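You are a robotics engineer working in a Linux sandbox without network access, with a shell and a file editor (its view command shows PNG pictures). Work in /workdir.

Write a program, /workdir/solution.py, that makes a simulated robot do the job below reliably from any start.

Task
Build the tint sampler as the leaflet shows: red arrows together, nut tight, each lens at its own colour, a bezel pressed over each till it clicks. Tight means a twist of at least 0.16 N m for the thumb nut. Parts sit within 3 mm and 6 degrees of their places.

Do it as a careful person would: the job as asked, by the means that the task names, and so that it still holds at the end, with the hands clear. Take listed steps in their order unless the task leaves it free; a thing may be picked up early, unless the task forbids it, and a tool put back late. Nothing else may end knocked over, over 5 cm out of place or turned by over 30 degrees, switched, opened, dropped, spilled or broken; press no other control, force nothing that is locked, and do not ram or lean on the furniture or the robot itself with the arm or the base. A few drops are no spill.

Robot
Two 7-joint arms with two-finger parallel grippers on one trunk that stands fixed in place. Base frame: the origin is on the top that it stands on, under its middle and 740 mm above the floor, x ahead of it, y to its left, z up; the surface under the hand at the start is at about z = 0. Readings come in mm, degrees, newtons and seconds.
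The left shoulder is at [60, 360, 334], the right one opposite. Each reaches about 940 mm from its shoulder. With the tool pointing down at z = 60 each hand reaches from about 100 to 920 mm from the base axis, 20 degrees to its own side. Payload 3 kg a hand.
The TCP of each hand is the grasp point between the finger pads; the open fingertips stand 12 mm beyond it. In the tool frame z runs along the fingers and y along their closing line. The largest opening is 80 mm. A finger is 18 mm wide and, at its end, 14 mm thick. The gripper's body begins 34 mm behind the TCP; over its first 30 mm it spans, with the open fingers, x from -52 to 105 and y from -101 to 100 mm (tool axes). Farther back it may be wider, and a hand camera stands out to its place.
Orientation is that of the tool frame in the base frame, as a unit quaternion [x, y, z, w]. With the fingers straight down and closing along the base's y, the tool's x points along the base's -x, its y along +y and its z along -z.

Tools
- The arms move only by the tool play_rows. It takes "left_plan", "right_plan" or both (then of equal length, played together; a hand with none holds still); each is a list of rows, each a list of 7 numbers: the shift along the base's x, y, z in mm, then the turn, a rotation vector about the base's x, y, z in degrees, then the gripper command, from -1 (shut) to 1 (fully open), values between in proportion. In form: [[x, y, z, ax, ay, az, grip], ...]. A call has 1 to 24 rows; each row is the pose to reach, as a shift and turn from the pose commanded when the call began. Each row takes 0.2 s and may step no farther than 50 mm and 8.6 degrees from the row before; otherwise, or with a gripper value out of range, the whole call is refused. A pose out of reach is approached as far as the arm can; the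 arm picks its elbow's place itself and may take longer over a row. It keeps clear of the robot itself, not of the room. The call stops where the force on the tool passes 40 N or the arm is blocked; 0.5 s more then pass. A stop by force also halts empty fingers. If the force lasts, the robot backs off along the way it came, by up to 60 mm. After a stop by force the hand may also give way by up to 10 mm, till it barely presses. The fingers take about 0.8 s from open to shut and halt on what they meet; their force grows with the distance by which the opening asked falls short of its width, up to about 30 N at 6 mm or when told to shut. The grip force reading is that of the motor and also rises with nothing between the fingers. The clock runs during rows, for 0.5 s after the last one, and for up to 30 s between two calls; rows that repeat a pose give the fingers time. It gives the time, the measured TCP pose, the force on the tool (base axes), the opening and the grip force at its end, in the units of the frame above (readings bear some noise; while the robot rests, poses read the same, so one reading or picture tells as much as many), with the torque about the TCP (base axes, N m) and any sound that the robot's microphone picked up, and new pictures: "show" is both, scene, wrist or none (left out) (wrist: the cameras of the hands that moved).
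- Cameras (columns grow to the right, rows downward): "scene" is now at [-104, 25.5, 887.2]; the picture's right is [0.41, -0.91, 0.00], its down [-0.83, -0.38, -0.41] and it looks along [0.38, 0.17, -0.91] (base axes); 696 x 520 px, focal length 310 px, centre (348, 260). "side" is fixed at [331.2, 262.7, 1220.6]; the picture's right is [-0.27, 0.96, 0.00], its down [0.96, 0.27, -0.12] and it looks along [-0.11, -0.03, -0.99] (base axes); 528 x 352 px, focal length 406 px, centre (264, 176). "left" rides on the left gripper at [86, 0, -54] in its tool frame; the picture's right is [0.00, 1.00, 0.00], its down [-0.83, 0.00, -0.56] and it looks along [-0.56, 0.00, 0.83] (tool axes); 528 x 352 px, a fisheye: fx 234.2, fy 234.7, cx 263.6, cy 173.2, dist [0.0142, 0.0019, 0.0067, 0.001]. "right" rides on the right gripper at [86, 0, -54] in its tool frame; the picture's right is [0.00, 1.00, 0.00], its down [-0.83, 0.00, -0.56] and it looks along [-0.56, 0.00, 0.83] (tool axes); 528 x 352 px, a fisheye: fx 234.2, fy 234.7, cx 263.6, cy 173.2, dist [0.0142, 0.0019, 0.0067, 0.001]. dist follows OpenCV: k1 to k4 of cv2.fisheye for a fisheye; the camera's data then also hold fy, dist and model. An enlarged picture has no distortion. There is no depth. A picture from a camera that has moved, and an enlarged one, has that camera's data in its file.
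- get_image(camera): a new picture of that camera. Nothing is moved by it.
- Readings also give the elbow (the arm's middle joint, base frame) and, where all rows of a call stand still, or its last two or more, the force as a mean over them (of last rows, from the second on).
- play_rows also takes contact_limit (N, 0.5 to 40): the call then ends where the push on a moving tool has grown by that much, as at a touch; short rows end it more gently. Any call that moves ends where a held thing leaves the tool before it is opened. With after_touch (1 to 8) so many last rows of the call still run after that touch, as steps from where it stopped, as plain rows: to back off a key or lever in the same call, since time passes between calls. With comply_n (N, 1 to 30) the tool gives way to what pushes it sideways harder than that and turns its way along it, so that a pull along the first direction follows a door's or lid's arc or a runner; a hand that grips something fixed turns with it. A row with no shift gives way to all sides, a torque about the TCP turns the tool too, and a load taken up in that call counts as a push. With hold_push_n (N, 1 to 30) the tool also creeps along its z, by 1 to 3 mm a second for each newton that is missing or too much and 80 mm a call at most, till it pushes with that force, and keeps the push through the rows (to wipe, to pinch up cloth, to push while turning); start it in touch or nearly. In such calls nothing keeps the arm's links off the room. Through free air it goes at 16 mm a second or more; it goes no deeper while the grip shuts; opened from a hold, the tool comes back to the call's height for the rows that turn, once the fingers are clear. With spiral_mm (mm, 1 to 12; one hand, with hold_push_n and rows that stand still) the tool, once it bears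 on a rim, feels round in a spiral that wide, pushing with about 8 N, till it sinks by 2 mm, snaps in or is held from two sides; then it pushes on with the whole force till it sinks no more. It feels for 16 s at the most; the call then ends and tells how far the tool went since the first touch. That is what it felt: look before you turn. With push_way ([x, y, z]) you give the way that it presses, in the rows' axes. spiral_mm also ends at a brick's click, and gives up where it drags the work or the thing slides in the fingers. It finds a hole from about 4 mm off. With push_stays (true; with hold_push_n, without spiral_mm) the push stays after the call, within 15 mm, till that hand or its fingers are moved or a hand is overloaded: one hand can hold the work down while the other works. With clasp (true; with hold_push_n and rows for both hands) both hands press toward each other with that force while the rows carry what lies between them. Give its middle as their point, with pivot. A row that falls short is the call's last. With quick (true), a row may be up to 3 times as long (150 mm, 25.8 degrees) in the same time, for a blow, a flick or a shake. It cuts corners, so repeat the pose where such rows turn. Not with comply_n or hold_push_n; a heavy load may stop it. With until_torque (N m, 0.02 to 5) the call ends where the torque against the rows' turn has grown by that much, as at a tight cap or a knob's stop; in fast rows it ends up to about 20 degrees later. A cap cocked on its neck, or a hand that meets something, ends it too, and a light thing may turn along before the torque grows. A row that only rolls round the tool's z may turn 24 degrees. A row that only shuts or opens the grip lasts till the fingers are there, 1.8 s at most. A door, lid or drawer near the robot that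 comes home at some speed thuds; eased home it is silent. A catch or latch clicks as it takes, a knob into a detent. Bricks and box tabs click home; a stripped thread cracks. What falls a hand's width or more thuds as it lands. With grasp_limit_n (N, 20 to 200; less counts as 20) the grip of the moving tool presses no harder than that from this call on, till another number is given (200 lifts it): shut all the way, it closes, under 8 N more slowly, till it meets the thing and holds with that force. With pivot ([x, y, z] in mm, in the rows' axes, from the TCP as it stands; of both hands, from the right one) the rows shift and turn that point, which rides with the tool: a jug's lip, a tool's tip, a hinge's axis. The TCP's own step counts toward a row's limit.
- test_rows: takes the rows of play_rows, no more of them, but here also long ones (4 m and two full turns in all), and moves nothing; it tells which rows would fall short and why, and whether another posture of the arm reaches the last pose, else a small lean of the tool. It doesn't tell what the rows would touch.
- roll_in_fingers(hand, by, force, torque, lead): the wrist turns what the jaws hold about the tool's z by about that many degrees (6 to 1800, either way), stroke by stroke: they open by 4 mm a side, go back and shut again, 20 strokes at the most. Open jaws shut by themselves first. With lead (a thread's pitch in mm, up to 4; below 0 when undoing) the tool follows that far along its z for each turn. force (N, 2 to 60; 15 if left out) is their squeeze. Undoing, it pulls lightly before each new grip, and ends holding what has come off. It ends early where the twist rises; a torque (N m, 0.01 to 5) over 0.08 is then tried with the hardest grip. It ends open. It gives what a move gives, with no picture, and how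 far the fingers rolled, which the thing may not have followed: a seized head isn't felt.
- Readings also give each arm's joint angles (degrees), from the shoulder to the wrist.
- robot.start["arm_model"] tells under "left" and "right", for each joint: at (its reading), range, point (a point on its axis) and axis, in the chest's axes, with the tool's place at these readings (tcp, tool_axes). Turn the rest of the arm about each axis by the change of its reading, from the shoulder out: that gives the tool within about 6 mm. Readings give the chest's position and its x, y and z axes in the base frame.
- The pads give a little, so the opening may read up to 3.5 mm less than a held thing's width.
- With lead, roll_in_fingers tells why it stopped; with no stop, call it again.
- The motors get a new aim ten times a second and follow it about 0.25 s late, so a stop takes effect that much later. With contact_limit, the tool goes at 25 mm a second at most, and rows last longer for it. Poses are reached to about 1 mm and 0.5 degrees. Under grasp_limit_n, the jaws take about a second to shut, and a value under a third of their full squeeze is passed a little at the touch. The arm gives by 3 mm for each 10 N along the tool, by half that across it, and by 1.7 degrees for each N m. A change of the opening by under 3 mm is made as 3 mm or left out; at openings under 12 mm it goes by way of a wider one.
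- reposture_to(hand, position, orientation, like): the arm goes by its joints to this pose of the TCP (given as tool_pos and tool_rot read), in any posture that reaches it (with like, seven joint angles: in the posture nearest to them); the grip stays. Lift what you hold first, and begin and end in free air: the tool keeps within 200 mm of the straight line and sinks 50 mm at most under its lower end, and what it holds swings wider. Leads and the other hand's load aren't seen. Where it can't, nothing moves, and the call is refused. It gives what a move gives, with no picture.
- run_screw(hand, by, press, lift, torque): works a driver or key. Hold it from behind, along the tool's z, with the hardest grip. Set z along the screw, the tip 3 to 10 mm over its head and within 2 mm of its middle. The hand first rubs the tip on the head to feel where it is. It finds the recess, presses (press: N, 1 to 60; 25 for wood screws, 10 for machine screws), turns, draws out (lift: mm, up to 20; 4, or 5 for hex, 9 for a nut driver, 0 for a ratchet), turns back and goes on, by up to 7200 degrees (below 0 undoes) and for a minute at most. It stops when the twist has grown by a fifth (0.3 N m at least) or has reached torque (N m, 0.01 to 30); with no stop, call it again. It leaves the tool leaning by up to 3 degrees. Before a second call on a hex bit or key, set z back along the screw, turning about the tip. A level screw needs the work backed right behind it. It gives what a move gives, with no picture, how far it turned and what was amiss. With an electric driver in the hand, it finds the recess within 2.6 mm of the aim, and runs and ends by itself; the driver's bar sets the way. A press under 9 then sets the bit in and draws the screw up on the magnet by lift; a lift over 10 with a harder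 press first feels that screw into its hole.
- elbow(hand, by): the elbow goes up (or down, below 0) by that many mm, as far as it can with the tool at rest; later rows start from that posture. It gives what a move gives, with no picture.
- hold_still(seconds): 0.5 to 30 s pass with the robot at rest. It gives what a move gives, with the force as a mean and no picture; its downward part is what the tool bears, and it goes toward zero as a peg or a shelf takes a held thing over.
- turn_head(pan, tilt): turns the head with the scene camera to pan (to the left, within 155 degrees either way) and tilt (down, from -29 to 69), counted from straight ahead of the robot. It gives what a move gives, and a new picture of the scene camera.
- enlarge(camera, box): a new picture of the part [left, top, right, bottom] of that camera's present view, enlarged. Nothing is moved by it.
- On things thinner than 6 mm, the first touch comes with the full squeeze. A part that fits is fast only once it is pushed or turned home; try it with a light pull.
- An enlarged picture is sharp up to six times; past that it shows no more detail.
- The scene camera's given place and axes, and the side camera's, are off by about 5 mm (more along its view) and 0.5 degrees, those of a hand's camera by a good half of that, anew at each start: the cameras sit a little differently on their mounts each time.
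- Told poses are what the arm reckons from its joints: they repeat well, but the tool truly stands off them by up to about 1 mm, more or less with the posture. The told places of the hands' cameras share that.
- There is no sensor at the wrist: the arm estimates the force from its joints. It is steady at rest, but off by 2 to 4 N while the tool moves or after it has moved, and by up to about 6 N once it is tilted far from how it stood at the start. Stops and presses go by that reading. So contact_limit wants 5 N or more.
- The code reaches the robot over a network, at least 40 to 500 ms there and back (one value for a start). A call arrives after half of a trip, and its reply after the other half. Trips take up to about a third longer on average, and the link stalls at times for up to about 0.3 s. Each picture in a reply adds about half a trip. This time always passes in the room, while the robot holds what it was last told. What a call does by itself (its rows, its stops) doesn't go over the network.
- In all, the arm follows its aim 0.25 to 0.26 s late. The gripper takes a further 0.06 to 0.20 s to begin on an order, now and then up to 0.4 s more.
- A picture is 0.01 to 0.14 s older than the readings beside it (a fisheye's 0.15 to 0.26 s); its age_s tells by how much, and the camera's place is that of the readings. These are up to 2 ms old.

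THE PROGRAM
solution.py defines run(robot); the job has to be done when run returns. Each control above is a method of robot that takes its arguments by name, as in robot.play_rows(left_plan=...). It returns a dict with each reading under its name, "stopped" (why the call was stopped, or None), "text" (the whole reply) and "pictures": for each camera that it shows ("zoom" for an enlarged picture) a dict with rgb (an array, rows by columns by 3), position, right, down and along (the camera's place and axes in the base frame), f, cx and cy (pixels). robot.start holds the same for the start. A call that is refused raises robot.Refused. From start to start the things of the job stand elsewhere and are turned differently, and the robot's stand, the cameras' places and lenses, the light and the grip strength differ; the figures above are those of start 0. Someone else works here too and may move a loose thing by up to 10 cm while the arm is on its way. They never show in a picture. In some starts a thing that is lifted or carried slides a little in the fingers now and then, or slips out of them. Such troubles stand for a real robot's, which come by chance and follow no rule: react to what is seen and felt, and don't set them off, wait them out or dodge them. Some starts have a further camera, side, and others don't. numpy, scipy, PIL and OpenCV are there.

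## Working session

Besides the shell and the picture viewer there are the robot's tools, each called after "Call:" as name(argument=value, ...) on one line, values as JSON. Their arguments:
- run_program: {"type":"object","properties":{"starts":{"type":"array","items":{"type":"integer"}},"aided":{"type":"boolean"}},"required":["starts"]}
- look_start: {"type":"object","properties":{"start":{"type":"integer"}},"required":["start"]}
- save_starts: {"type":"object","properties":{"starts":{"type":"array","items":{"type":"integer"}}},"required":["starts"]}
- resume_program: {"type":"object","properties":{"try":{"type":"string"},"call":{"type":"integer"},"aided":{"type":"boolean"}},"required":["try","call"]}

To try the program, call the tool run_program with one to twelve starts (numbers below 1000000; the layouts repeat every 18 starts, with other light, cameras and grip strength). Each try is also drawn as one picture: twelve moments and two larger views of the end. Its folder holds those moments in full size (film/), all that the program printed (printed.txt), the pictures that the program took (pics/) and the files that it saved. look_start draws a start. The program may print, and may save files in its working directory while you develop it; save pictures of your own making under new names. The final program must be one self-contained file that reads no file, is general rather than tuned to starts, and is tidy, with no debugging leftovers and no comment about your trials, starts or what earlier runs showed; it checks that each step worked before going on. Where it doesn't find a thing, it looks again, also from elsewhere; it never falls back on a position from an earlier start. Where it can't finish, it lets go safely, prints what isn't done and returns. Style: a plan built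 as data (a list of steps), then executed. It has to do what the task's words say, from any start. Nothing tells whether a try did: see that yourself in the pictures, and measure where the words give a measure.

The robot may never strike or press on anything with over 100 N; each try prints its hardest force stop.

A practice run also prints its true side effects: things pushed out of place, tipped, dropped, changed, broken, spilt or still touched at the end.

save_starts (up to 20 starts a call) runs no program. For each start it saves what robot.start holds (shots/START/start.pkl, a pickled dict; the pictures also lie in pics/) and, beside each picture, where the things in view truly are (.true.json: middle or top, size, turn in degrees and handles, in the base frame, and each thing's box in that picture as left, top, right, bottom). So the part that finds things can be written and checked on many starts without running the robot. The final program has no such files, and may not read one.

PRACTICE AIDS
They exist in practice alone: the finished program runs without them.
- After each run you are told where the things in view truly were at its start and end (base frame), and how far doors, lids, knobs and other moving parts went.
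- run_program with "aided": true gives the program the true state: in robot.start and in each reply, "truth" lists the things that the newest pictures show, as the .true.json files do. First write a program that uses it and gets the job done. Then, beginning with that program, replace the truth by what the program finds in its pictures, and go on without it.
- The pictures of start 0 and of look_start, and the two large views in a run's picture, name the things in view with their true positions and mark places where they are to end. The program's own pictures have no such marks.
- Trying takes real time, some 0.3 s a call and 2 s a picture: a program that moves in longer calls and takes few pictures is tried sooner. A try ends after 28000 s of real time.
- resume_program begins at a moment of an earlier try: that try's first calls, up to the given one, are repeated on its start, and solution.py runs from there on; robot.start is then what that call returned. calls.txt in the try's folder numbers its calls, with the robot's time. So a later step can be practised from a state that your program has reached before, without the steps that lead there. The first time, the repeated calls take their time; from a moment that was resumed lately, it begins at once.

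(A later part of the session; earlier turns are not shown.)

View /workdir/v/a.png

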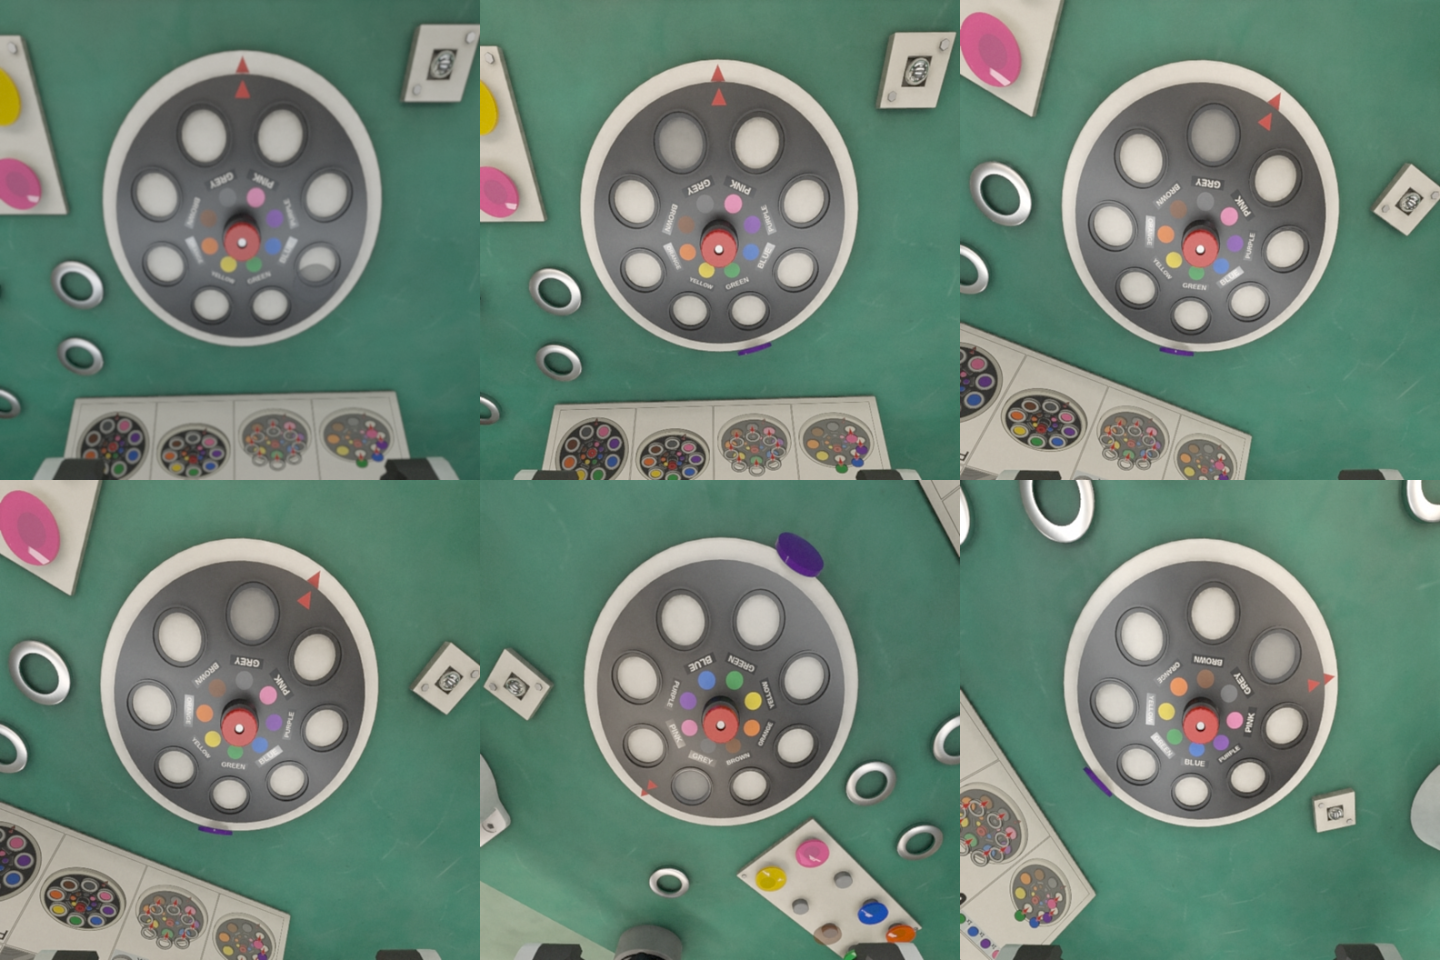

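```bash
cd /workdir && ls && wc -l src/*.py && cp -r src src_056 && cat src/a_head.py src/b_view.py src/c_parts.py
```

```text
__pycache__
bezels.json
build.py
dev.py
e1.py
e10.py
e11.py
e12.py
e13.py
e14.py
e15.py
e16.py
e2.py
e3.py
e4.py
e5.py
e6.py
e7.py
e8.py
e9.py
ed.py
ends.py
lay.py
m1.pkl
m1.py
m10.py
m11.py
m12.py
m13.py
m2.py
m3.py
m4.py
m5.py
m52.pkl
m54.pkl
m6.py
m7.py
m8.py
m9.py
meas.py
mont.py
o0.txt
o1.txt
pics
runs
selfc.py
shots
solution.py
src
src_041
src_045
src_046
src_050
start0
t1.py
t10.py
t11.py
t12.py
t13.py
t14.py
t15.py
t16.py
t17.py
t18.py
t19.py
t2.py
t20.py
t21.py
t22.py
t23.py
t24.py
t25.py
t26.py
t27.py
t28.py
t29.py
t3.py
t30.py
t31.py
t32.py
t33.py
t34.py
t35.py
t36.py
t37.py
t38.py
t39.py
t4.py
t40.py
t41.py
t42.py
t43.py
t44.py
t45.py
t46.py
t47.py
t48.py
t49.py
t5.py
t50.py
t51.py
t52.py
t53.py
t54.py
t55.py
t56.py
t57.py
t58.py
t59.py
t6.py
t60.py
t61.py
t62.py
t63.py
t64.py
t65.py
t66.py
t67.py
t68.py
t69.py
t7.py
t70.py
t71.py
t72.py
t73.py
t8.py
t9.py
tr.sh
v
x1.py
x10.py
x11.py
x12.py
x13.py
x2.py
x3.py
x4.py
x5.py
x6.py
x7.py
x8.py
x9.py
xcommon.py
xl.py
xres.py
   101 src/a_head.py
   181 src/b_view.py
   113 src/c_parts.py
   249 src/d_find.py
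   104 src/e_arm.py
   224 src/f_hand.py
   201 src/g_room.py
   199 src/h_stock.py
   290 src/i_handle.py
   341 src/j_job.py
    55 src/z_debug.py
  2058 total
"""Builds the tint sampler: wheel on the foot, thumb nut tight, eight lenses, eight bezels.

Lengths are in mm and angles in degrees, in the base frame unless a name says otherwise.
"""
import re
from collections import namedtuple
from contextlib import suppress
from itertools import islice

import cv2
import numpy as np
from scipy.ndimage import distance_transform_edt, gaussian_filter1d, map_coordinates, maximum_filter
from scipy.optimize import linear_sum_assignment
from scipy.spatial.transform import Rotation

# ---------------------------------------------------------------- poses

UP = np.array([0.0, 0.0, 1.0])


def turn(vector):
    """The rotation matrix of a rotation vector."""
    return Rotation.from_rotvec(np.array(vector, float), degrees=True).as_matrix()


def turn_of(matrix):
    return Rotation.from_matrix(matrix).as_rotvec(degrees=True)


def heading(degrees):
    """Level unit vectors at these angles from the x axis."""
    a = np.radians(degrees)
    return np.stack([np.cos(a), np.sin(a), np.zeros_like(a)], -1)


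def bearing(vector):
    return np.degrees(np.arctan2(vector[..., 1], vector[..., 0]))


def wrap(degrees):
    return (degrees + 180.0) % 360.0 - 180.0


def apart(a, b=(0.0, 0.0)):
    """The level distance between points."""
    return np.linalg.norm(np.asarray(a)[..., :2] - np.asarray(b)[..., :2], axis=-1)


class Pose:
    """A frame: its origin p and its axes as the columns of R."""

    def __init__(self, p, R=np.eye(3)):
        self.p, self.R = np.array(p, float), np.array(R, float)

    def __matmul__(self, other):
        return Pose(self(other.p), self.R @ other.R)

    def __call__(self, points):
        return np.asarray(points, float) @ self.R.T + self.p

    def inverse(self):
        return Pose(-self.p @ self.R, self.R.T)

    def shifted(self, by):
        return Pose(self.p + by, self.R)

    def turned(self, by, about=None):
        about = self.p if about is None else about
        return Pose(about + turn(by) @ (self.p - about), turn(by) @ self.R)

    @property
    def yaw(self):
        return float(bearing(self.R[:, 0]))

    @property
    def tilt(self):
        return float(np.degrees(np.arccos(np.clip(self.R[2, 2], -1, 1))))


def level(p, yaw=0.0):
    return Pose(p, turn(yaw * UP))


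def tool_axes(yaws, lean=0.0):
    """The tool with its fingers down and its camera looking along a heading; it leans toward the camera."""
    return turn(np.multiply.outer(yaws, UP)) @ turn([0, -lean, 0]) @ np.diag([-1.0, 1.0, -1.0])


def unit(vectors):
    return vectors / (np.linalg.norm(vectors, axis=-1, keepdims=True) + 1e-12)


def dot(a, b):
    return (a * b).sum(-1, keepdims=True)


def grid(*axes):
    """Every combination of the values, one to a row."""
    return np.stack(np.meshgrid(*axes, indexing="ij"), -1).reshape(-1, len(axes)).astype(float)


# ---------------------------------------------------------------- pictures

Outline = namedtuple("Outline", "points tangents")
Fit = namedtuple("Fit", "pose support")


def circle(x, y, z, radius, step=2.0):
    angles = np.linspace(0, 360, int(np.clip(2 * np.pi * radius / step, 24, 180)), endpoint=False)
    return Outline([x, y, z] + radius * heading(angles), heading(angles + 90))


def line(start, end, count=20):
    return Outline(np.linspace(start, end, count), np.tile(unit(np.subtract(end, start)), (count, 1)))


def joined(outlines):
    return Outline(*(np.vstack(arrays) for arrays in zip(*outlines)))


def in_sight(outline, eye, tubes):
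    """The part of an outline that tubes along z (x, y, inner and outer radius, foot, top) don't hide."""
    points = outline.points
    rays, seen = unit(eye - points), np.ones(len(points), bool)
    across = rays[:, :2]
    for x, y, inner, outer, *ends in tubes:
        start = points[:, :2] - [x, y]
        enter, leave = np.sort([(z - points[:, 2]) / (rays[:, 2] + 1e-9) for z in ends], 0)
        enter = np.maximum(enter, 0.35)
        nearest = np.clip(-(start * across).sum(1) / ((across ** 2).sum(1) + 1e-9), enter, leave)
        radii = [np.linalg.norm(start + across * way[:, None], axis=1) for way in (enter, leave, nearest)]
        seen &= (leave < enter) | (np.max(radii, 0) < inner) | (np.min(radii, 0) > outer)
    return Outline(points[seen], outline.tangents[seen])


def thin_edges(rgb, blur):
    """Edges one pixel wide, as complex numbers of doubled angle whose size nears 1 on a clear edge."""
    smooth = cv2.GaussianBlur(rgb, (0, 0), blur)
    slope = (cv2.Sobel(smooth, cv2.CV_32F, 1, 0) + 1j * cv2.Sobel(smooth, cv2.CV_32F, 0, 1)) * blur / 8
    doubled = (slope ** 2).sum(2)
    gradient = 100 * np.sqrt(doubled)
    ridge = cv2.Canny(gradient.real.astype(np.int16), gradient.imag.astype(np.int16), 50, 70, L2gradient=True) > 0
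    return ridge * doubled / (np.abs(doubled) + (0.04 * (smooth.mean(2) + 16)) ** 2)


def widened(edges, width):
    """Thin edges spread out to this many pixels."""
    real, imaginary = (cv2.GaussianBlur(part.astype(np.float32), (0, 0), width) for part in (edges.real, edges.imag))
    field = (real + 1j * imaginary) * width * np.sqrt(2 * np.pi)
    return field / np.maximum(1, np.abs(field))


def told_camera(picture):
    axes = np.column_stack([picture["right"], picture["down"], picture["along"]])
    return Pose(picture["position"], Rotation.from_matrix(axes).as_matrix())


class View:
    """A picture with its camera, and a mask of the pixels that are worth looking at."""

    def __init__(self, picture, camera):
        self.rgb = np.asarray(picture["rgb"], np.float32)
        self.camera = camera
        self.focal = np.array([picture["f"], picture.get("fy", picture["f"])])
        self.centre = np.array([picture["cx"], picture["cy"]])
        self.fisheye = picture.get("dist")
        self.size = np.array(self.rgb.shape[1::-1])
        self.open = np.ones(self.rgb.shape[:2], np.uint8)
        if self.fisheye is not None:
            rows, columns = np.indices(self.open.shape)
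            self.open[np.hypot(columns - self.centre[0], rows - self.centre[1]) > 1.08 * self.focal[0]] = 0

    def project(self, points):
        local = (np.asarray(points, float) - self.camera.p) @ self.camera.R
        if self.fisheye is None:
            return local[..., :2] / np.maximum(local[..., 2:], 1.0) * self.focal + self.centre
        off = np.linalg.norm(local[..., :2], axis=-1, keepdims=True) + 1e-9
        angle = np.arctan2(off, local[..., 2:])
        bent = angle * np.polyval([*self.fisheye[::-1], 1.0], angle ** 2)
        return local[..., :2] / off * bent * self.focal + self.centre

    def scale(self, points):
        """Pixels for each mm at these points."""
        return self.focal[0] / np.linalg.norm(np.asarray(points) - self.camera.p, axis=-1)

    def hide(self, points):
        """Masks the convex body with these corners."""
        hull = cv2.convexHull(np.clip(self.project(points), -8000, 8000).astype(np.int32))
        cv2.fillConvexPoly(self.open, hull, 0)

    def shows(self, pixels):
        inside = ((pixels > 3) & (pixels < self.size - 3)).all(-1)
        at = np.clip(pixels, 0, self.size - 1).astype(int)
        return inside & (self.open[at[..., 1], at[..., 0]] > 0)

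    def sample(self, pixels):
        at = [pixels[..., 1] - 0.5, pixels[..., 0] - 0.5]
        return np.stack([map_coordinates(self.rgb[..., k], at, order=1, mode="nearest") for k in range(3)], -1)

    def colours(self, points):
        """The colours at those of the points that are in the picture."""
        pixels = self.project(points)
        return self.sample(pixels[self.shows(pixels)])

    def trace(self, outline, pose):
        """An outline in the picture: its pixels and their normals."""
        pixels = self.project(pose(outline.points))
        along = unit(self.project(pose(outline.points + 0.1 * outline.tangents)) - pixels)
        return pixels, along[:, ::-1] * [1, -1]

    def edges(self, pixels, normals, reach):
        """The clearest edge within reach (pixels) across each point: its pixel and its contrast."""
        steps = np.arange(-np.ceil(reach.max()) - 3, np.ceil(reach.max()) + 3.1, 0.5)
        across = pixels[:, None] + steps[:, None] * normals[:, None]
        along = normals[:, None, ::-1] * [1, -1]
        profiles = np.mean([self.sample(across + k * along) for k in (-2.4, -1.2, 0, 1.2, 2.4)], 0)
        slope = np.linalg.norm(gaussian_filter1d(profiles, 2.0, axis=1, order=1, mode="nearest"), axis=2)
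        before, here, after = slope[:, :-2], slope[:, 1:-1], slope[:, 2:]
        off = steps[1:-1] / reach[:, None]
        merit = here * (here >= before) * (here > after) * (np.abs(off) <= 1) * (1 - 0.6 * off ** 2)
        rows, best = np.arange(len(pixels)), merit.argmax(1)
        before, here, after = before[rows, best], here[rows, best], after[rows, best]
        shift = steps[1:-1][best] + 0.25 * (before - after) / np.minimum(before - 2 * here + after, -1e-9)
        found = merit[rows, best] > 0
        return pixels + (shift * found)[:, None] * normals, found * here / (profiles[rows, best + 1].mean(1) + 16)

    def refine(self, outline, guess, spread, change):
        """Moves a pose, from a first change of the guess, till its outline lies on the picture's edges."""
        def moved(change):
            return guess @ Pose(change[:3], turn(change[3:]))

        stiffness = np.diag(1 / np.square(spread))
        for reach in (0.8, 0.6, 0.4):
            pixels, normals = self.trace(outline, moved(change))
            width = np.maximum(reach * self.scale(moved(change)(outline.points)), 1.5)
            seen = self.shows(pixels + normals * width[:, None]) & self.shows(pixels - normals * width[:, None])
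            if seen.sum() < 20:
                return Fit(guess, 0.0)
            points, normals, width = outline.points[seen], normals[seen], width[seen]
            edges, contrast = self.edges(pixels[seen], normals, width)
            trust = np.clip((contrast - 0.006) / 0.02, 0, 1)

            def misses(change):
                return ((self.project(moved(change)(points)) - edges) * normals).sum(1)

            slopes = np.column_stack([(misses(change + 0.01 * e) - misses(change)) / 0.01 for e in np.eye(6)])
            for _ in range(4):
                miss = misses(change)
                weight = 0.25 * trust / (1 + (miss / (0.5 * width)) ** 2) ** 2
                change = change - np.linalg.solve(slopes.T @ (slopes * weight[:, None]) + stiffness,
                                                  slopes.T @ (miss * weight) + stiffness @ change)
        return Fit(moved(change), float(np.mean((trust > 0.2) & (np.abs(misses(change)) < 0.6 * width))))

    def locate(self, shape, guess, spread):
        """Fits a shape to the picture; the support is the share of its visible outline that lies on edges.

        spread holds the expected errors of the guess: three shifts and three turns in its own axes.
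        """
        outline = in_sight(shape.outline, guess.inverse()(self.camera.p), shape.tubes)
        pixels, normals = self.trace(outline, guess)
        seen = np.flatnonzero(self.shows(pixels))
        if len(seen) < 20:
            return Fit(guess, 0.0)
        seen = seen[::1 + len(seen) // 200]
        facing = (normals[seen, 0] - 1j * normals[seen, 1]) ** 2
        scale = np.median(self.scale(guess(outline.points[seen])))
        edges = thin_edges(self.rgb, np.clip(0.35 * scale, 1.0, 1.8)) * self.open
        lever = np.repeat([1.0, np.degrees(1 / shape.radius)], 3)
        random = np.random.default_rng(0)
        changes = random.normal(size=(2400, 6)) * spread
        for tolerance in (1.2, 0.6, 0.3):
            turns = guess.R @ turn(changes[:, 3:])
            pixels = self.project(outline.points[seen] @ turns.transpose(0, 2, 1) + guess(changes[:, None, :3]))
            at = np.clip(pixels, 0, self.size - 1).astype(int)
            field = widened(edges, max(0.8, tolerance * scale))
            scores = (field[at[..., 1], at[..., 0]] * facing).real.mean(1) - 0.004 * ((changes / spread) ** 2).sum(1)
            best = changes[np.argsort(-scores)[:40]]
            jitter = np.minimum(0.5 * np.asarray(spread), 0.6 * tolerance * lever)
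            changes = np.repeat(best, 20, 0) + random.normal(size=(800, 6)) * jitter
        return max((self.refine(outline, guess, spread, change) for change in best[:12:4]), key=lambda fit: fit.support)


# ---------------------------------------------------------------- the parts
# Each part's frame stands in the middle of its underside; the x axis points at the red arrow.

FOOT_RADIUS, FOOT_TOP, STUD_TOP, PITCH = 125.7, 22.0, 58.0, 1.25
WHEEL_RADIUS, PLATE, WINDOW, RIM_TOP, HUB_RADIUS, HUB_TOP = 112.8, 4.0, 17.57, 7.5, 16.5, 24.0
RIM_RADIUS = 22.9
NUT_RADIUS, NUT_HEIGHT, WAIST, COLLAR, BORE = 14.9, 15.0, 6.2, 8.0, 4.3
LENS_RADIUS, LENS_EDGE, CHAMFER, PEG_TOP = 20.0, 4.5, 1.2, 20.0
BEZEL_RADIUS, BEZEL_HOLE, BEZEL_WALL, BEZEL_TOP, SKIRT, LIP = 26.5, 17.4, 8.25, 9.0, 23.9, 5.7
POCKET_ANGLES = 22.5 + 45.0 * np.arange(8)
POCKETS = 80.0 * heading(POCKET_ANGLES) + PLATE * UP
DOTS = 32.0 * heading(POCKET_ANGLES) + PLATE * UP

LEAFLET_DEPTH, LEAFLET_WIDTH, LEAFLET_HEIGHT = 151.0, 422.0, 264.0

# The lenses' own colours, in the leaflet's order, and the share of the ground that shows through each.
TINTS = {"yellow": (77, 63, 0), "orange": (95, 30, 0), "brown": (79, 52, 33), "grey": (58, 58, 58),
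         "pink": (82, 29, 49), "purple": (49, 15, 86), "blue": (6, 31, 95), "green": (18, 93, 33)}
CLEARNESS = np.array([0.36 * (colour in ("brown", "grey")) for colour in TINTS])

SMALL = ("nut", "lens", "bezel")

# The room that each kind takes up, as posts round its axis: radius and top.
BULK = {
    "foot": [(FOOT_RADIUS, FOOT_TOP), (10.0, STUD_TOP)],
    "wheel": [(WHEEL_RADIUS, RIM_TOP), (HUB_RADIUS, HUB_TOP)],
    "nut": [(NUT_RADIUS, NUT_HEIGHT)],
    "lens": [(LENS_RADIUS, LENS_EDGE + 1.5)],
    "bezel": [(BEZEL_RADIUS, BEZEL_TOP)],
    "peg": [(34.0, 8.0), (10.0, PEG_TOP)],
}

Shape = namedtuple("Shape", "outline tubes radius height")


def wheel_shape(covered=(), nut=False):
    """The wheel, with bezels on the covered pockets."""
    edges = [circle(*dot, 7.68) for dot in DOTS] + [circle(0, 0, z, WHEEL_RADIUS, 4.0) for z in (0.0, PLATE)]
    tubes = [(0, 0, -1, HUB_RADIUS, PLATE, HUB_TOP + NUT_HEIGHT * nut), (0, 0, 104, WHEEL_RADIUS, 0.0, PLATE)]
    for index, (x, y, _) in enumerate(POCKETS):
        if index in covered:
            tubes.append((x, y, -1, BEZEL_RADIUS, PLATE, PLATE + BEZEL_WALL))
            edges += [circle(x, y, PLATE + BEZEL_WALL, BEZEL_RADIUS), circle(x, y, PLATE + BEZEL_TOP, BEZEL_HOLE)]
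        else:
            tubes += [(x, y, WINDOW, RIM_RADIUS, 0.0, PLATE), (x, y, 20.5, RIM_RADIUS, PLATE, RIM_TOP)]
            edges += [circle(x, y, z, WINDOW) for z in (0.0, PLATE)] + [circle(x, y, RIM_TOP, RIM_RADIUS, 3.0)]
    return Shape(joined(edges), tubes, WHEEL_RADIUS, PLATE)


def round_shape(corners, tubes, step=1.0):
    """A turned part, from the radius and height of each edge and its tubes (inner and outer radius, foot, top)."""
    edges = [circle(0, 0, z, radius, step) for radius, z in corners]
    return Shape(joined(edges), [(0, 0, *tube) for tube in tubes], *max(corners))


SHAPES = {
    "foot": round_shape([(FOOT_RADIUS, 0), (FOOT_RADIUS, FOOT_TOP)], [(-1, FOOT_RADIUS, 0, FOOT_TOP)], 4.0),
    "wheel": wheel_shape(),
    "nut": round_shape([(BORE, 0), (COLLAR, 0), (NUT_RADIUS, WAIST), (NUT_RADIUS, NUT_HEIGHT), (BORE, NUT_HEIGHT)],
                       [(BORE, COLLAR, 0, WAIST), (BORE, NUT_RADIUS, WAIST, NUT_HEIGHT)]),
    "lens": round_shape([(LENS_RADIUS, 0), (LENS_RADIUS, LENS_EDGE)], [(-1, LENS_RADIUS, 0, LENS_EDGE)]),
    "bezel": round_shape([(SKIRT, 0), (BEZEL_RADIUS, 0), (BEZEL_RADIUS, BEZEL_WALL), (BEZEL_HOLE, BEZEL_TOP), (BEZEL_HOLE, LIP)],
                         [(SKIRT, BEZEL_RADIUS, 0, LIP), (BEZEL_HOLE, BEZEL_RADIUS, LIP, BEZEL_WALL)]),
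}


def middle(shape, pose):
    return pose(shape.height / 2 * UP)


def overturned(shape, pose):
    return pose @ Pose(shape.height * UP, turn([180, 0, 0]))


def underside(shape, pose):
    """The height of a part's lowest point."""
    return pose(shape.outline.points)[:, 2].min()


def visible(shape, pose, view):
    return in_sight(shape.outline, pose.inverse()(view.camera.p), shape.tubes)


def leaflet_border(margin):
    """Points round the sloping leaflet, this far outside its edge; its frame lies in the middle of its lower edge."""
    slope = np.array([LEAFLET_DEPTH, 0.0, LEAFLET_HEIGHT])
    low, high, side = -margin * unit(slope), slope + margin * unit(slope), np.array([0, LEAFLET_WIDTH / 2 + margin, 0])
    corners = [low - side, low + side, high + side, high - side]
    return np.vstack([np.linspace(corners[k - 1], corners[k], 12) for k in range(4)])


def envelope(pose, radius, height):
    """Points round the foot and the top of a cylinder."""
    ring = radius * heading(np.arange(0, 360, 30))
    return pose(np.vstack([ring, ring + height * UP]))


class Thing:
    """A part of the sampler, or a peg of the lens tray. Its pose is None till it has been seen."""

    def __init__(self, kind, colour=None, pose=None):
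        self.kind, self.colour, self.pose = kind, colour, pose
        self.name = f"{colour} {kind}" if colour else kind
        self.seat = None  # its pose in the wheel's frame, once it is fitted
        self.rest = None  # the place of the mat on which it last lay flat
        self.rough = False  # seen by the head's camera alone

    @property
    def posts(self):
        hulls = [(radius, envelope(self.pose, radius, top)) for radius, top in BULK[self.kind]]
        return [(*hull.mean(0)[:2], radius, hull[:, 2].max()) for radius, hull in hulls]
```

```bash
cd /workdir && cat src/d_find.py
```

```text
# ---------------------------------------------------------------- finding things

def flat(*heights):
    return [level(height * UP) for height in heights]


def resting(kind, floors, tilts):
    """The poses over x = y = 0 in which a part lies on these floors with these tilts, to every side."""
    shape, poses = SHAPES[kind], []
    for floor, tilt, yaw in grid(floors, tilts, range(0, 45, 5) if kind == "wheel" else [0]):
        for way in range(0, 360, 30 if tilt % 180 else 360):
            pose = level([0, 0, 0], yaw + way).turned(tilt * heading(way + 90))
            poses.append(pose.shifted(floor * UP - [*middle(shape, pose)[:2], underside(shape, pose)]))
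    return poses


def slant(pose):
    """How far a part is from lying level, either side up."""
    return min(pose.tilt, 180 - pose.tilt)


def matches(view, shape, lies, centre, reach):
    """Where a shape matches the edges within reach of a point: Fits, the best first.

    lies are the poses, at x = y = 0, in which it may lie. The search runs in the picture as it would look from above.
    """
    tops = [middle(shape, lie)[2] + shape.height / 2 for lie in lies]
    centre, eye = np.array([*centre[:2], np.mean(tops)]), view.camera.p
    step = min(3.0, shape.radius / 20)
    half = int((reach + 1.4 * shape.radius) / step)
    offsets = step * np.arange(-half, half + 1)
    pixels = view.project(centre + grid(offsets, offsets, [0])).reshape(len(offsets), -1, 2)
    zoom = step * view.scale(centre)
    smooth = cv2.GaussianBlur(view.rgb, (0, 0), 0.35 * zoom)
    from_above = cv2.remap(smooth, (pixels - 0.5).astype(np.float32), None, cv2.INTER_LINEAR)
    field = widened(thin_edges(from_above, max(1.0, 0.7 / zoom)) * view.shows(pixels), 1.2)

    def flattened(points):
        return (eye + (points - eye) * (centre[2] - eye[2]) / (points[:, 2:] - eye[2]) - centre)[:, :2] / step

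    found = []
    for lie, top in zip(lies, tops):
        growth = (centre[2] - eye[2]) / (top - eye[2])
        pose = lie.shifted((eye + (centre - eye) / growth) * [1, 1, 0])
        outline = visible(shape, pose, view)
        points = flattened(pose(outline.points))
        along = unit(flattened(pose(outline.points + 0.1 * outline.tangents)) - points)
        size = int(np.abs(points).max()) + 1
        pattern = np.zeros((2 * size + 1, 2 * size + 1), complex)
        np.add.at(pattern, tuple(np.round(points).astype(int).T + size), (along[:, 0] - 1j * along[:, 1]) ** 2)
        scores = sum(cv2.filter2D(part(field).astype(np.float32), -1, part(pattern), borderType=cv2.BORDER_CONSTANT)
                     for part in (np.real, np.imag)) / len(points)
        for row, column in np.argwhere((scores == maximum_filter(scores, 15)) & (scores > 0.3)):
            shift = np.array([offsets[row], offsets[column], 0.0])
            if np.abs(shift).max() <= reach:
                found.append(Fit(pose.shifted(shift / growth), float(scores[row, column])))
    return sorted(found, key=lambda fit: -fit.support)


def find_leaflet(view):
    """The leaflet is the sloping sheet that is whiter than all that lies round it."""
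    white = cv2.GaussianBlur(view.rgb.min(2), (0, 0), 1.5) / np.percentile(view.rgb.min(2), 95)

    def whiteness(points):
        at = np.clip(view.project(points), 0, view.size - 1).astype(int)
        return white[at[..., 1], at[..., 0]]

    best = np.array([500.0, 0.0, 0.0])
    for reach, step in (([250, 650, 30], [14, 14, 5]), ([15, 15, 5], [3, 3, 1])):
        tries = best + grid(*(np.arange(-r, r + 1, s) for r, s in zip(reach, step)))
        axes, places = turn(tries[:, 2:] * UP).transpose(0, 2, 1), tries[:, None] * [1, 1, 0]
        inside, outside = (whiteness(leaflet_border(margin) @ axes + places) for margin in (-9, 9))
        scores = np.clip(inside - outside, -0.4, 0.4).mean(1)
        best = tries[scores.argmax()]
    return Fit(level(best * [1, 1, 0], best[2]), float(scores.max() / 0.4))


def redness(colours):
    return (colours[..., 0] - colours[..., 1:].max(-1)) / (colours.sum(-1) + 30)


def ring_colour(view, pose, radii, height):
    """The median colour on rings round a part's axis; NaN if they are out of sight."""
    colours = view.colours(pose(np.vstack([circle(0, 0, height, radius).points for radius in radii])))
    return np.median(colours, 0) if len(colours) else np.full(3, np.nan)


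def credible(view, kind, pose):
    """The nut is red but for the collar on its underside. Other parts, seen edge-on, could be any straight edges."""
    facing = unit(view.camera.p - pose.p) @ pose.R[:, 2]
    if kind != "nut":
        return abs(facing) > 0.42
    rings = joined(circle(0, 0, NUT_HEIGHT - 2, radius) for radius in (7.0, 9.5, 12.0))
    red = redness(view.colours(pose(rings.points))) > 0.16
    return red.sum() > (0.88 if facing > 0.3 else 0.5) * len(red)


def facing_arrow(view, kind, pose):
    """The pose of the foot or the wheel, turned so that its x axis points at the red arrow; None if none shows."""
    radius, height, step = (118.0, FOOT_TOP, 0.25) if kind == "foot" else (103.5, PLATE, 45.0)
    angles = np.arange(0.0, 360.0, step)
    patch = grid([radius - 2.5, radius, radius + 2.5], np.arange(-3.0, 3.1), [height])
    pixels = view.project(pose(patch @ turn(angles[:, None] * UP).transpose(0, 2, 1)))
    red = (redness(view.sample(pixels)) * view.shows(pixels)).mean(1)
    return pose @ level([0, 0, 0], angles[red.argmax()]) if red.max() > np.median(red) + 0.07 else None


def unlikeness(colours):
    """How far colours are from the tints, whatever their brightness."""
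    return np.nan_to_num(((unit(colours) - unit(np.array(list(TINTS.values())))) ** 2).sum(-1))


def tint_misfits(view, lens):
    """How badly the lens at a pose suits each tint, allowing for the ground that is seen beside it."""
    rings = np.multiply.outer([LENS_RADIUS - 4, LENS_RADIUS + 4], heading(np.arange(0, 360, 10))) + LENS_EDGE * UP
    pixels = view.project(lens(rings))
    inside, ground = view.sample(pixels[:, view.shows(pixels).all(0)])
    return dict(zip(TINTS, unlikeness(np.median(inside - CLEARNESS[:, None, None] * ground, 1))))


def read_dots(view, wheel):
    """For each colour, the number of the pocket that has its dot."""
    eye, colours = wheel.inverse()(view.camera.p), []
    for centre in DOTS:
        seen = view.colours(wheel(in_sight(circle(*centre, 6.0), eye, SHAPES["wheel"].tubes).points))
        colours.append(np.median(seen, 0) if len(seen) else np.full(3, np.nan))
    if np.isnan(colours).any(1).sum() > 1:
        return None
    return dict(zip(TINTS, linear_sum_assignment(unlikeness(np.array(colours)[:, None]).T)[1]))


def empty_pocket(view, lens):
    """Whether what looks like a lens is a bare pocket. Even a clear lens lightens the dark wall behind the window."""
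    arc = 15.0 * heading(bearing(-lens.inverse()(view.camera.p)) + np.arange(-25, 26, 2))
    wall = view.colours(lens(arc + LENS_EDGE * UP)).sum(1)
    return len(wall) > 0 and np.median(wall) < 0.26 * ring_colour(view, lens, [2, 5, 8], LENS_EDGE).sum()


def lens_at_pocket(view, pocket):
    """How a lens lies at a pocket, flat in it or with one side on the rim; None if neither suits the view."""
    shape = SHAPES["lens"]
    seated = view.locate(shape, pocket.shifted(0.4 * UP), np.array([0.35, 0.35, 0.4, 0.2, 0.2, 0.01]))
    perches = [pocket.shifted(3.6 * heading(way) + 2.1 * UP).turned(8.5 * heading(way - 90)) for way in range(0, 360, 45)]
    perched = max((view.locate(shape, perch, np.array([1, 1, 0.3, 2, 2, 0.01])) for perch in perches),
                  key=lambda fit: fit.support)
    best = perched if perched.support > seated.support + 0.045 and perched.pose.tilt > 4 else seated
    return best.pose if best.support > 0.62 and not empty_pocket(view, best.pose) else None


def shows_chamfer(view, lens):
    """Only the flat underside of a lens is chamfered. Seen from close by, that makes a second edge along the rim."""
    depths = np.arange(0.0, 7.0, 0.1)
    arc = heading(bearing(lens.inverse()(view.camera.p)) + np.arange(-55, 55, 0.5))
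    shades = view.sample(view.project(lens(np.multiply.outer(LENS_RADIUS - depths, arc) + LENS_EDGE * UP))).sum(-1)
    slopes = np.median(gaussian_filter1d(shades, 2.5, axis=0, order=1), 1)
    face = slopes[depths > 2.05]
    edge = np.interp(CHAMFER, depths, slopes) - np.median(face[:15])
    return abs(edge) > max(4.0 * (face - gaussian_filter1d(face, 8)).std(), 0.0018 * np.median(shades))


# How each kind is looked for from afar: the ways that it lies at first, the further tilts that it may have after
# a fall, and the least support that counts. A kind may be mistaken for one after it, but not the other way round.
FROM_AFAR = {
    "foot": (flat(0), [], 0.5),
    "wheel": (resting("wheel", [0], [0]), [12], 0.45),
    "nut": (flat(0), [90, 180], 0.5),
    "bezel": (resting("bezel", [0], [0, 25]), [45, 65, 90, 135, 160, 180], 0.58),
    "lens": (flat(0) + resting("lens", [-13], [40]), [20, 65], 0.52),
}
Sighting = namedtuple("Sighting", "kind pose support rough misfits", defaults=(False, {}))


def sightings(view, kind, centre, reach, rough=False, fallen=True):
    """All that looks like a thing of this kind within reach of a point, and lies about as high as that.

    The red of an arrow or of the nut leaves no doubt, and adds to the support.
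    """
    shape, (lies, tilts, least) = SHAPES[kind], FROM_AFAR[kind]
    height = max(centre[2], PEG_TOP * (kind == "lens"))
    lies = [lie.shifted(height * UP) for lie in lies] + resting(kind, [centre[2]], tilts * fallen)
    fits = [Fit(pose, support - 0.002 * slant(pose) * (kind != "nut"))
            for pose, support in matches(view, shape, lies, centre, reach)]
    found, seen = [], []
    for pose, support in sorted(fits, key=lambda fit: -fit.support):
        if support < least or any(apart(pose.p, other) < 0.6 * shape.radius for other in seen) \
                or not credible(view, kind, pose):
            continue
        seen.append(pose.p)
        if kind in ("foot", "wheel"):
            pose = facing_arrow(view, kind, view.locate(shape, pose, np.array([3, 3, 0.5, 0.05, 0.05, 3])).pose)
        if pose:
            support += 0.2 * (kind in ("foot", "wheel", "nut"))
            misfits = tint_misfits(view, pose) if kind == "lens" else {}
            found.append(Sighting(kind, level([*middle(shape, pose)[:2], height], pose.yaw), support, rough, misfits))
    return found


def explained_by(found, other):
    """Whether the sighting of a small part shows only what another sighting shows."""
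    distance = apart(found.pose.p, other.pose.p)
    if other.kind in SMALL:
        return found.kind in SMALL and distance < 40
    return found.kind in SMALL and distance < SHAPES[other.kind].radius and found.pose.p[2] < FOOT_TOP


def ways_to_lie(thing):
    """The ways that a thing may lie, in groups from the likeliest on, each with the spread of its guesses."""
    kind, yaw = thing.kind, thing.pose.yaw
    if kind == "foot":
        yield [level([0, 0, 0], yaw)], [2, 2, 0.7, 0.1, 0.1, 0.01]
    elif kind == "wheel":
        yield [level(z * UP, yaw + off) for z, off in grid([0, FOOT_TOP], [-4, 0, 4])], [2, 2, 1, 0.1, 0.1, 2]
        yield resting(kind, [0, 12], [0, 5, 10, 15, 20]), [3, 3, 4, 2.5, 2.5, 2]
    else:
        heights, floors = np.arange(0, 60 if kind == "nut" else 40, 4), [0, 13, 26]
        yield flat(*heights), [1.5, 1.5, 2, 0.1, 0.1, 0.1]
        yield flat(*heights), [2, 2, 3, 5, 5, 0.1]
        yield resting(kind, floors, [17, 35, 55, 75]), [2.5, 2.5, 4, 6, 6, 0.1]
        if kind != "lens":
            yield resting(kind, heights, [180]), [2, 2, 3, 5, 5, 0.1]
            yield resting(kind, floors, [90, 115, 140, 160]), [2.5, 2.5, 4, 6, 6, 0.1]


def pinpoint(view, thing, reach, may_lie):
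    """Exactly how a thing lies, from a close view of the place where it is expected; None if it isn't there."""
    shape, best = SHAPES[thing.kind], Fit(None, 0.55)
    for lies, spread in ways_to_lie(thing):
        found = (guess for guess, _ in matches(view, shape, lies, thing.pose.p, reach) if may_lie(view, thing, guess))
        for guess in islice(found, 3):
            fit = view.locate(shape, guess, np.array(spread))
            if fit.support > best.support + 0.02 and may_lie(view, thing, fit.pose):
                best = fit
        if best.support > (0.9 if thing.kind in SMALL else 0.65):
            break
    if best.pose and thing.kind in ("foot", "wheel"):
        return facing_arrow(view, thing.kind, best.pose) or best.pose
    return best.pose


def bare_places(view, mat):
    """Places where the table shows nothing but the mat's colour, and how far that holds round each."""
    step, xs, ys = 10.0, np.arange(0.0, 700.0, 10.0), np.arange(-800.0, 800.0, 10.0)
    places = grid(xs, ys, [0])
    pixels = view.project(places)
    bare = (np.linalg.norm(unit(view.sample(pixels)) - unit(mat), axis=1) < 0.15) & view.shows(pixels)
    room = step * distance_transform_edt(np.pad(bare.reshape(len(xs), -1), 1))[1:-1, 1:-1]
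    return places, room.ravel()
```

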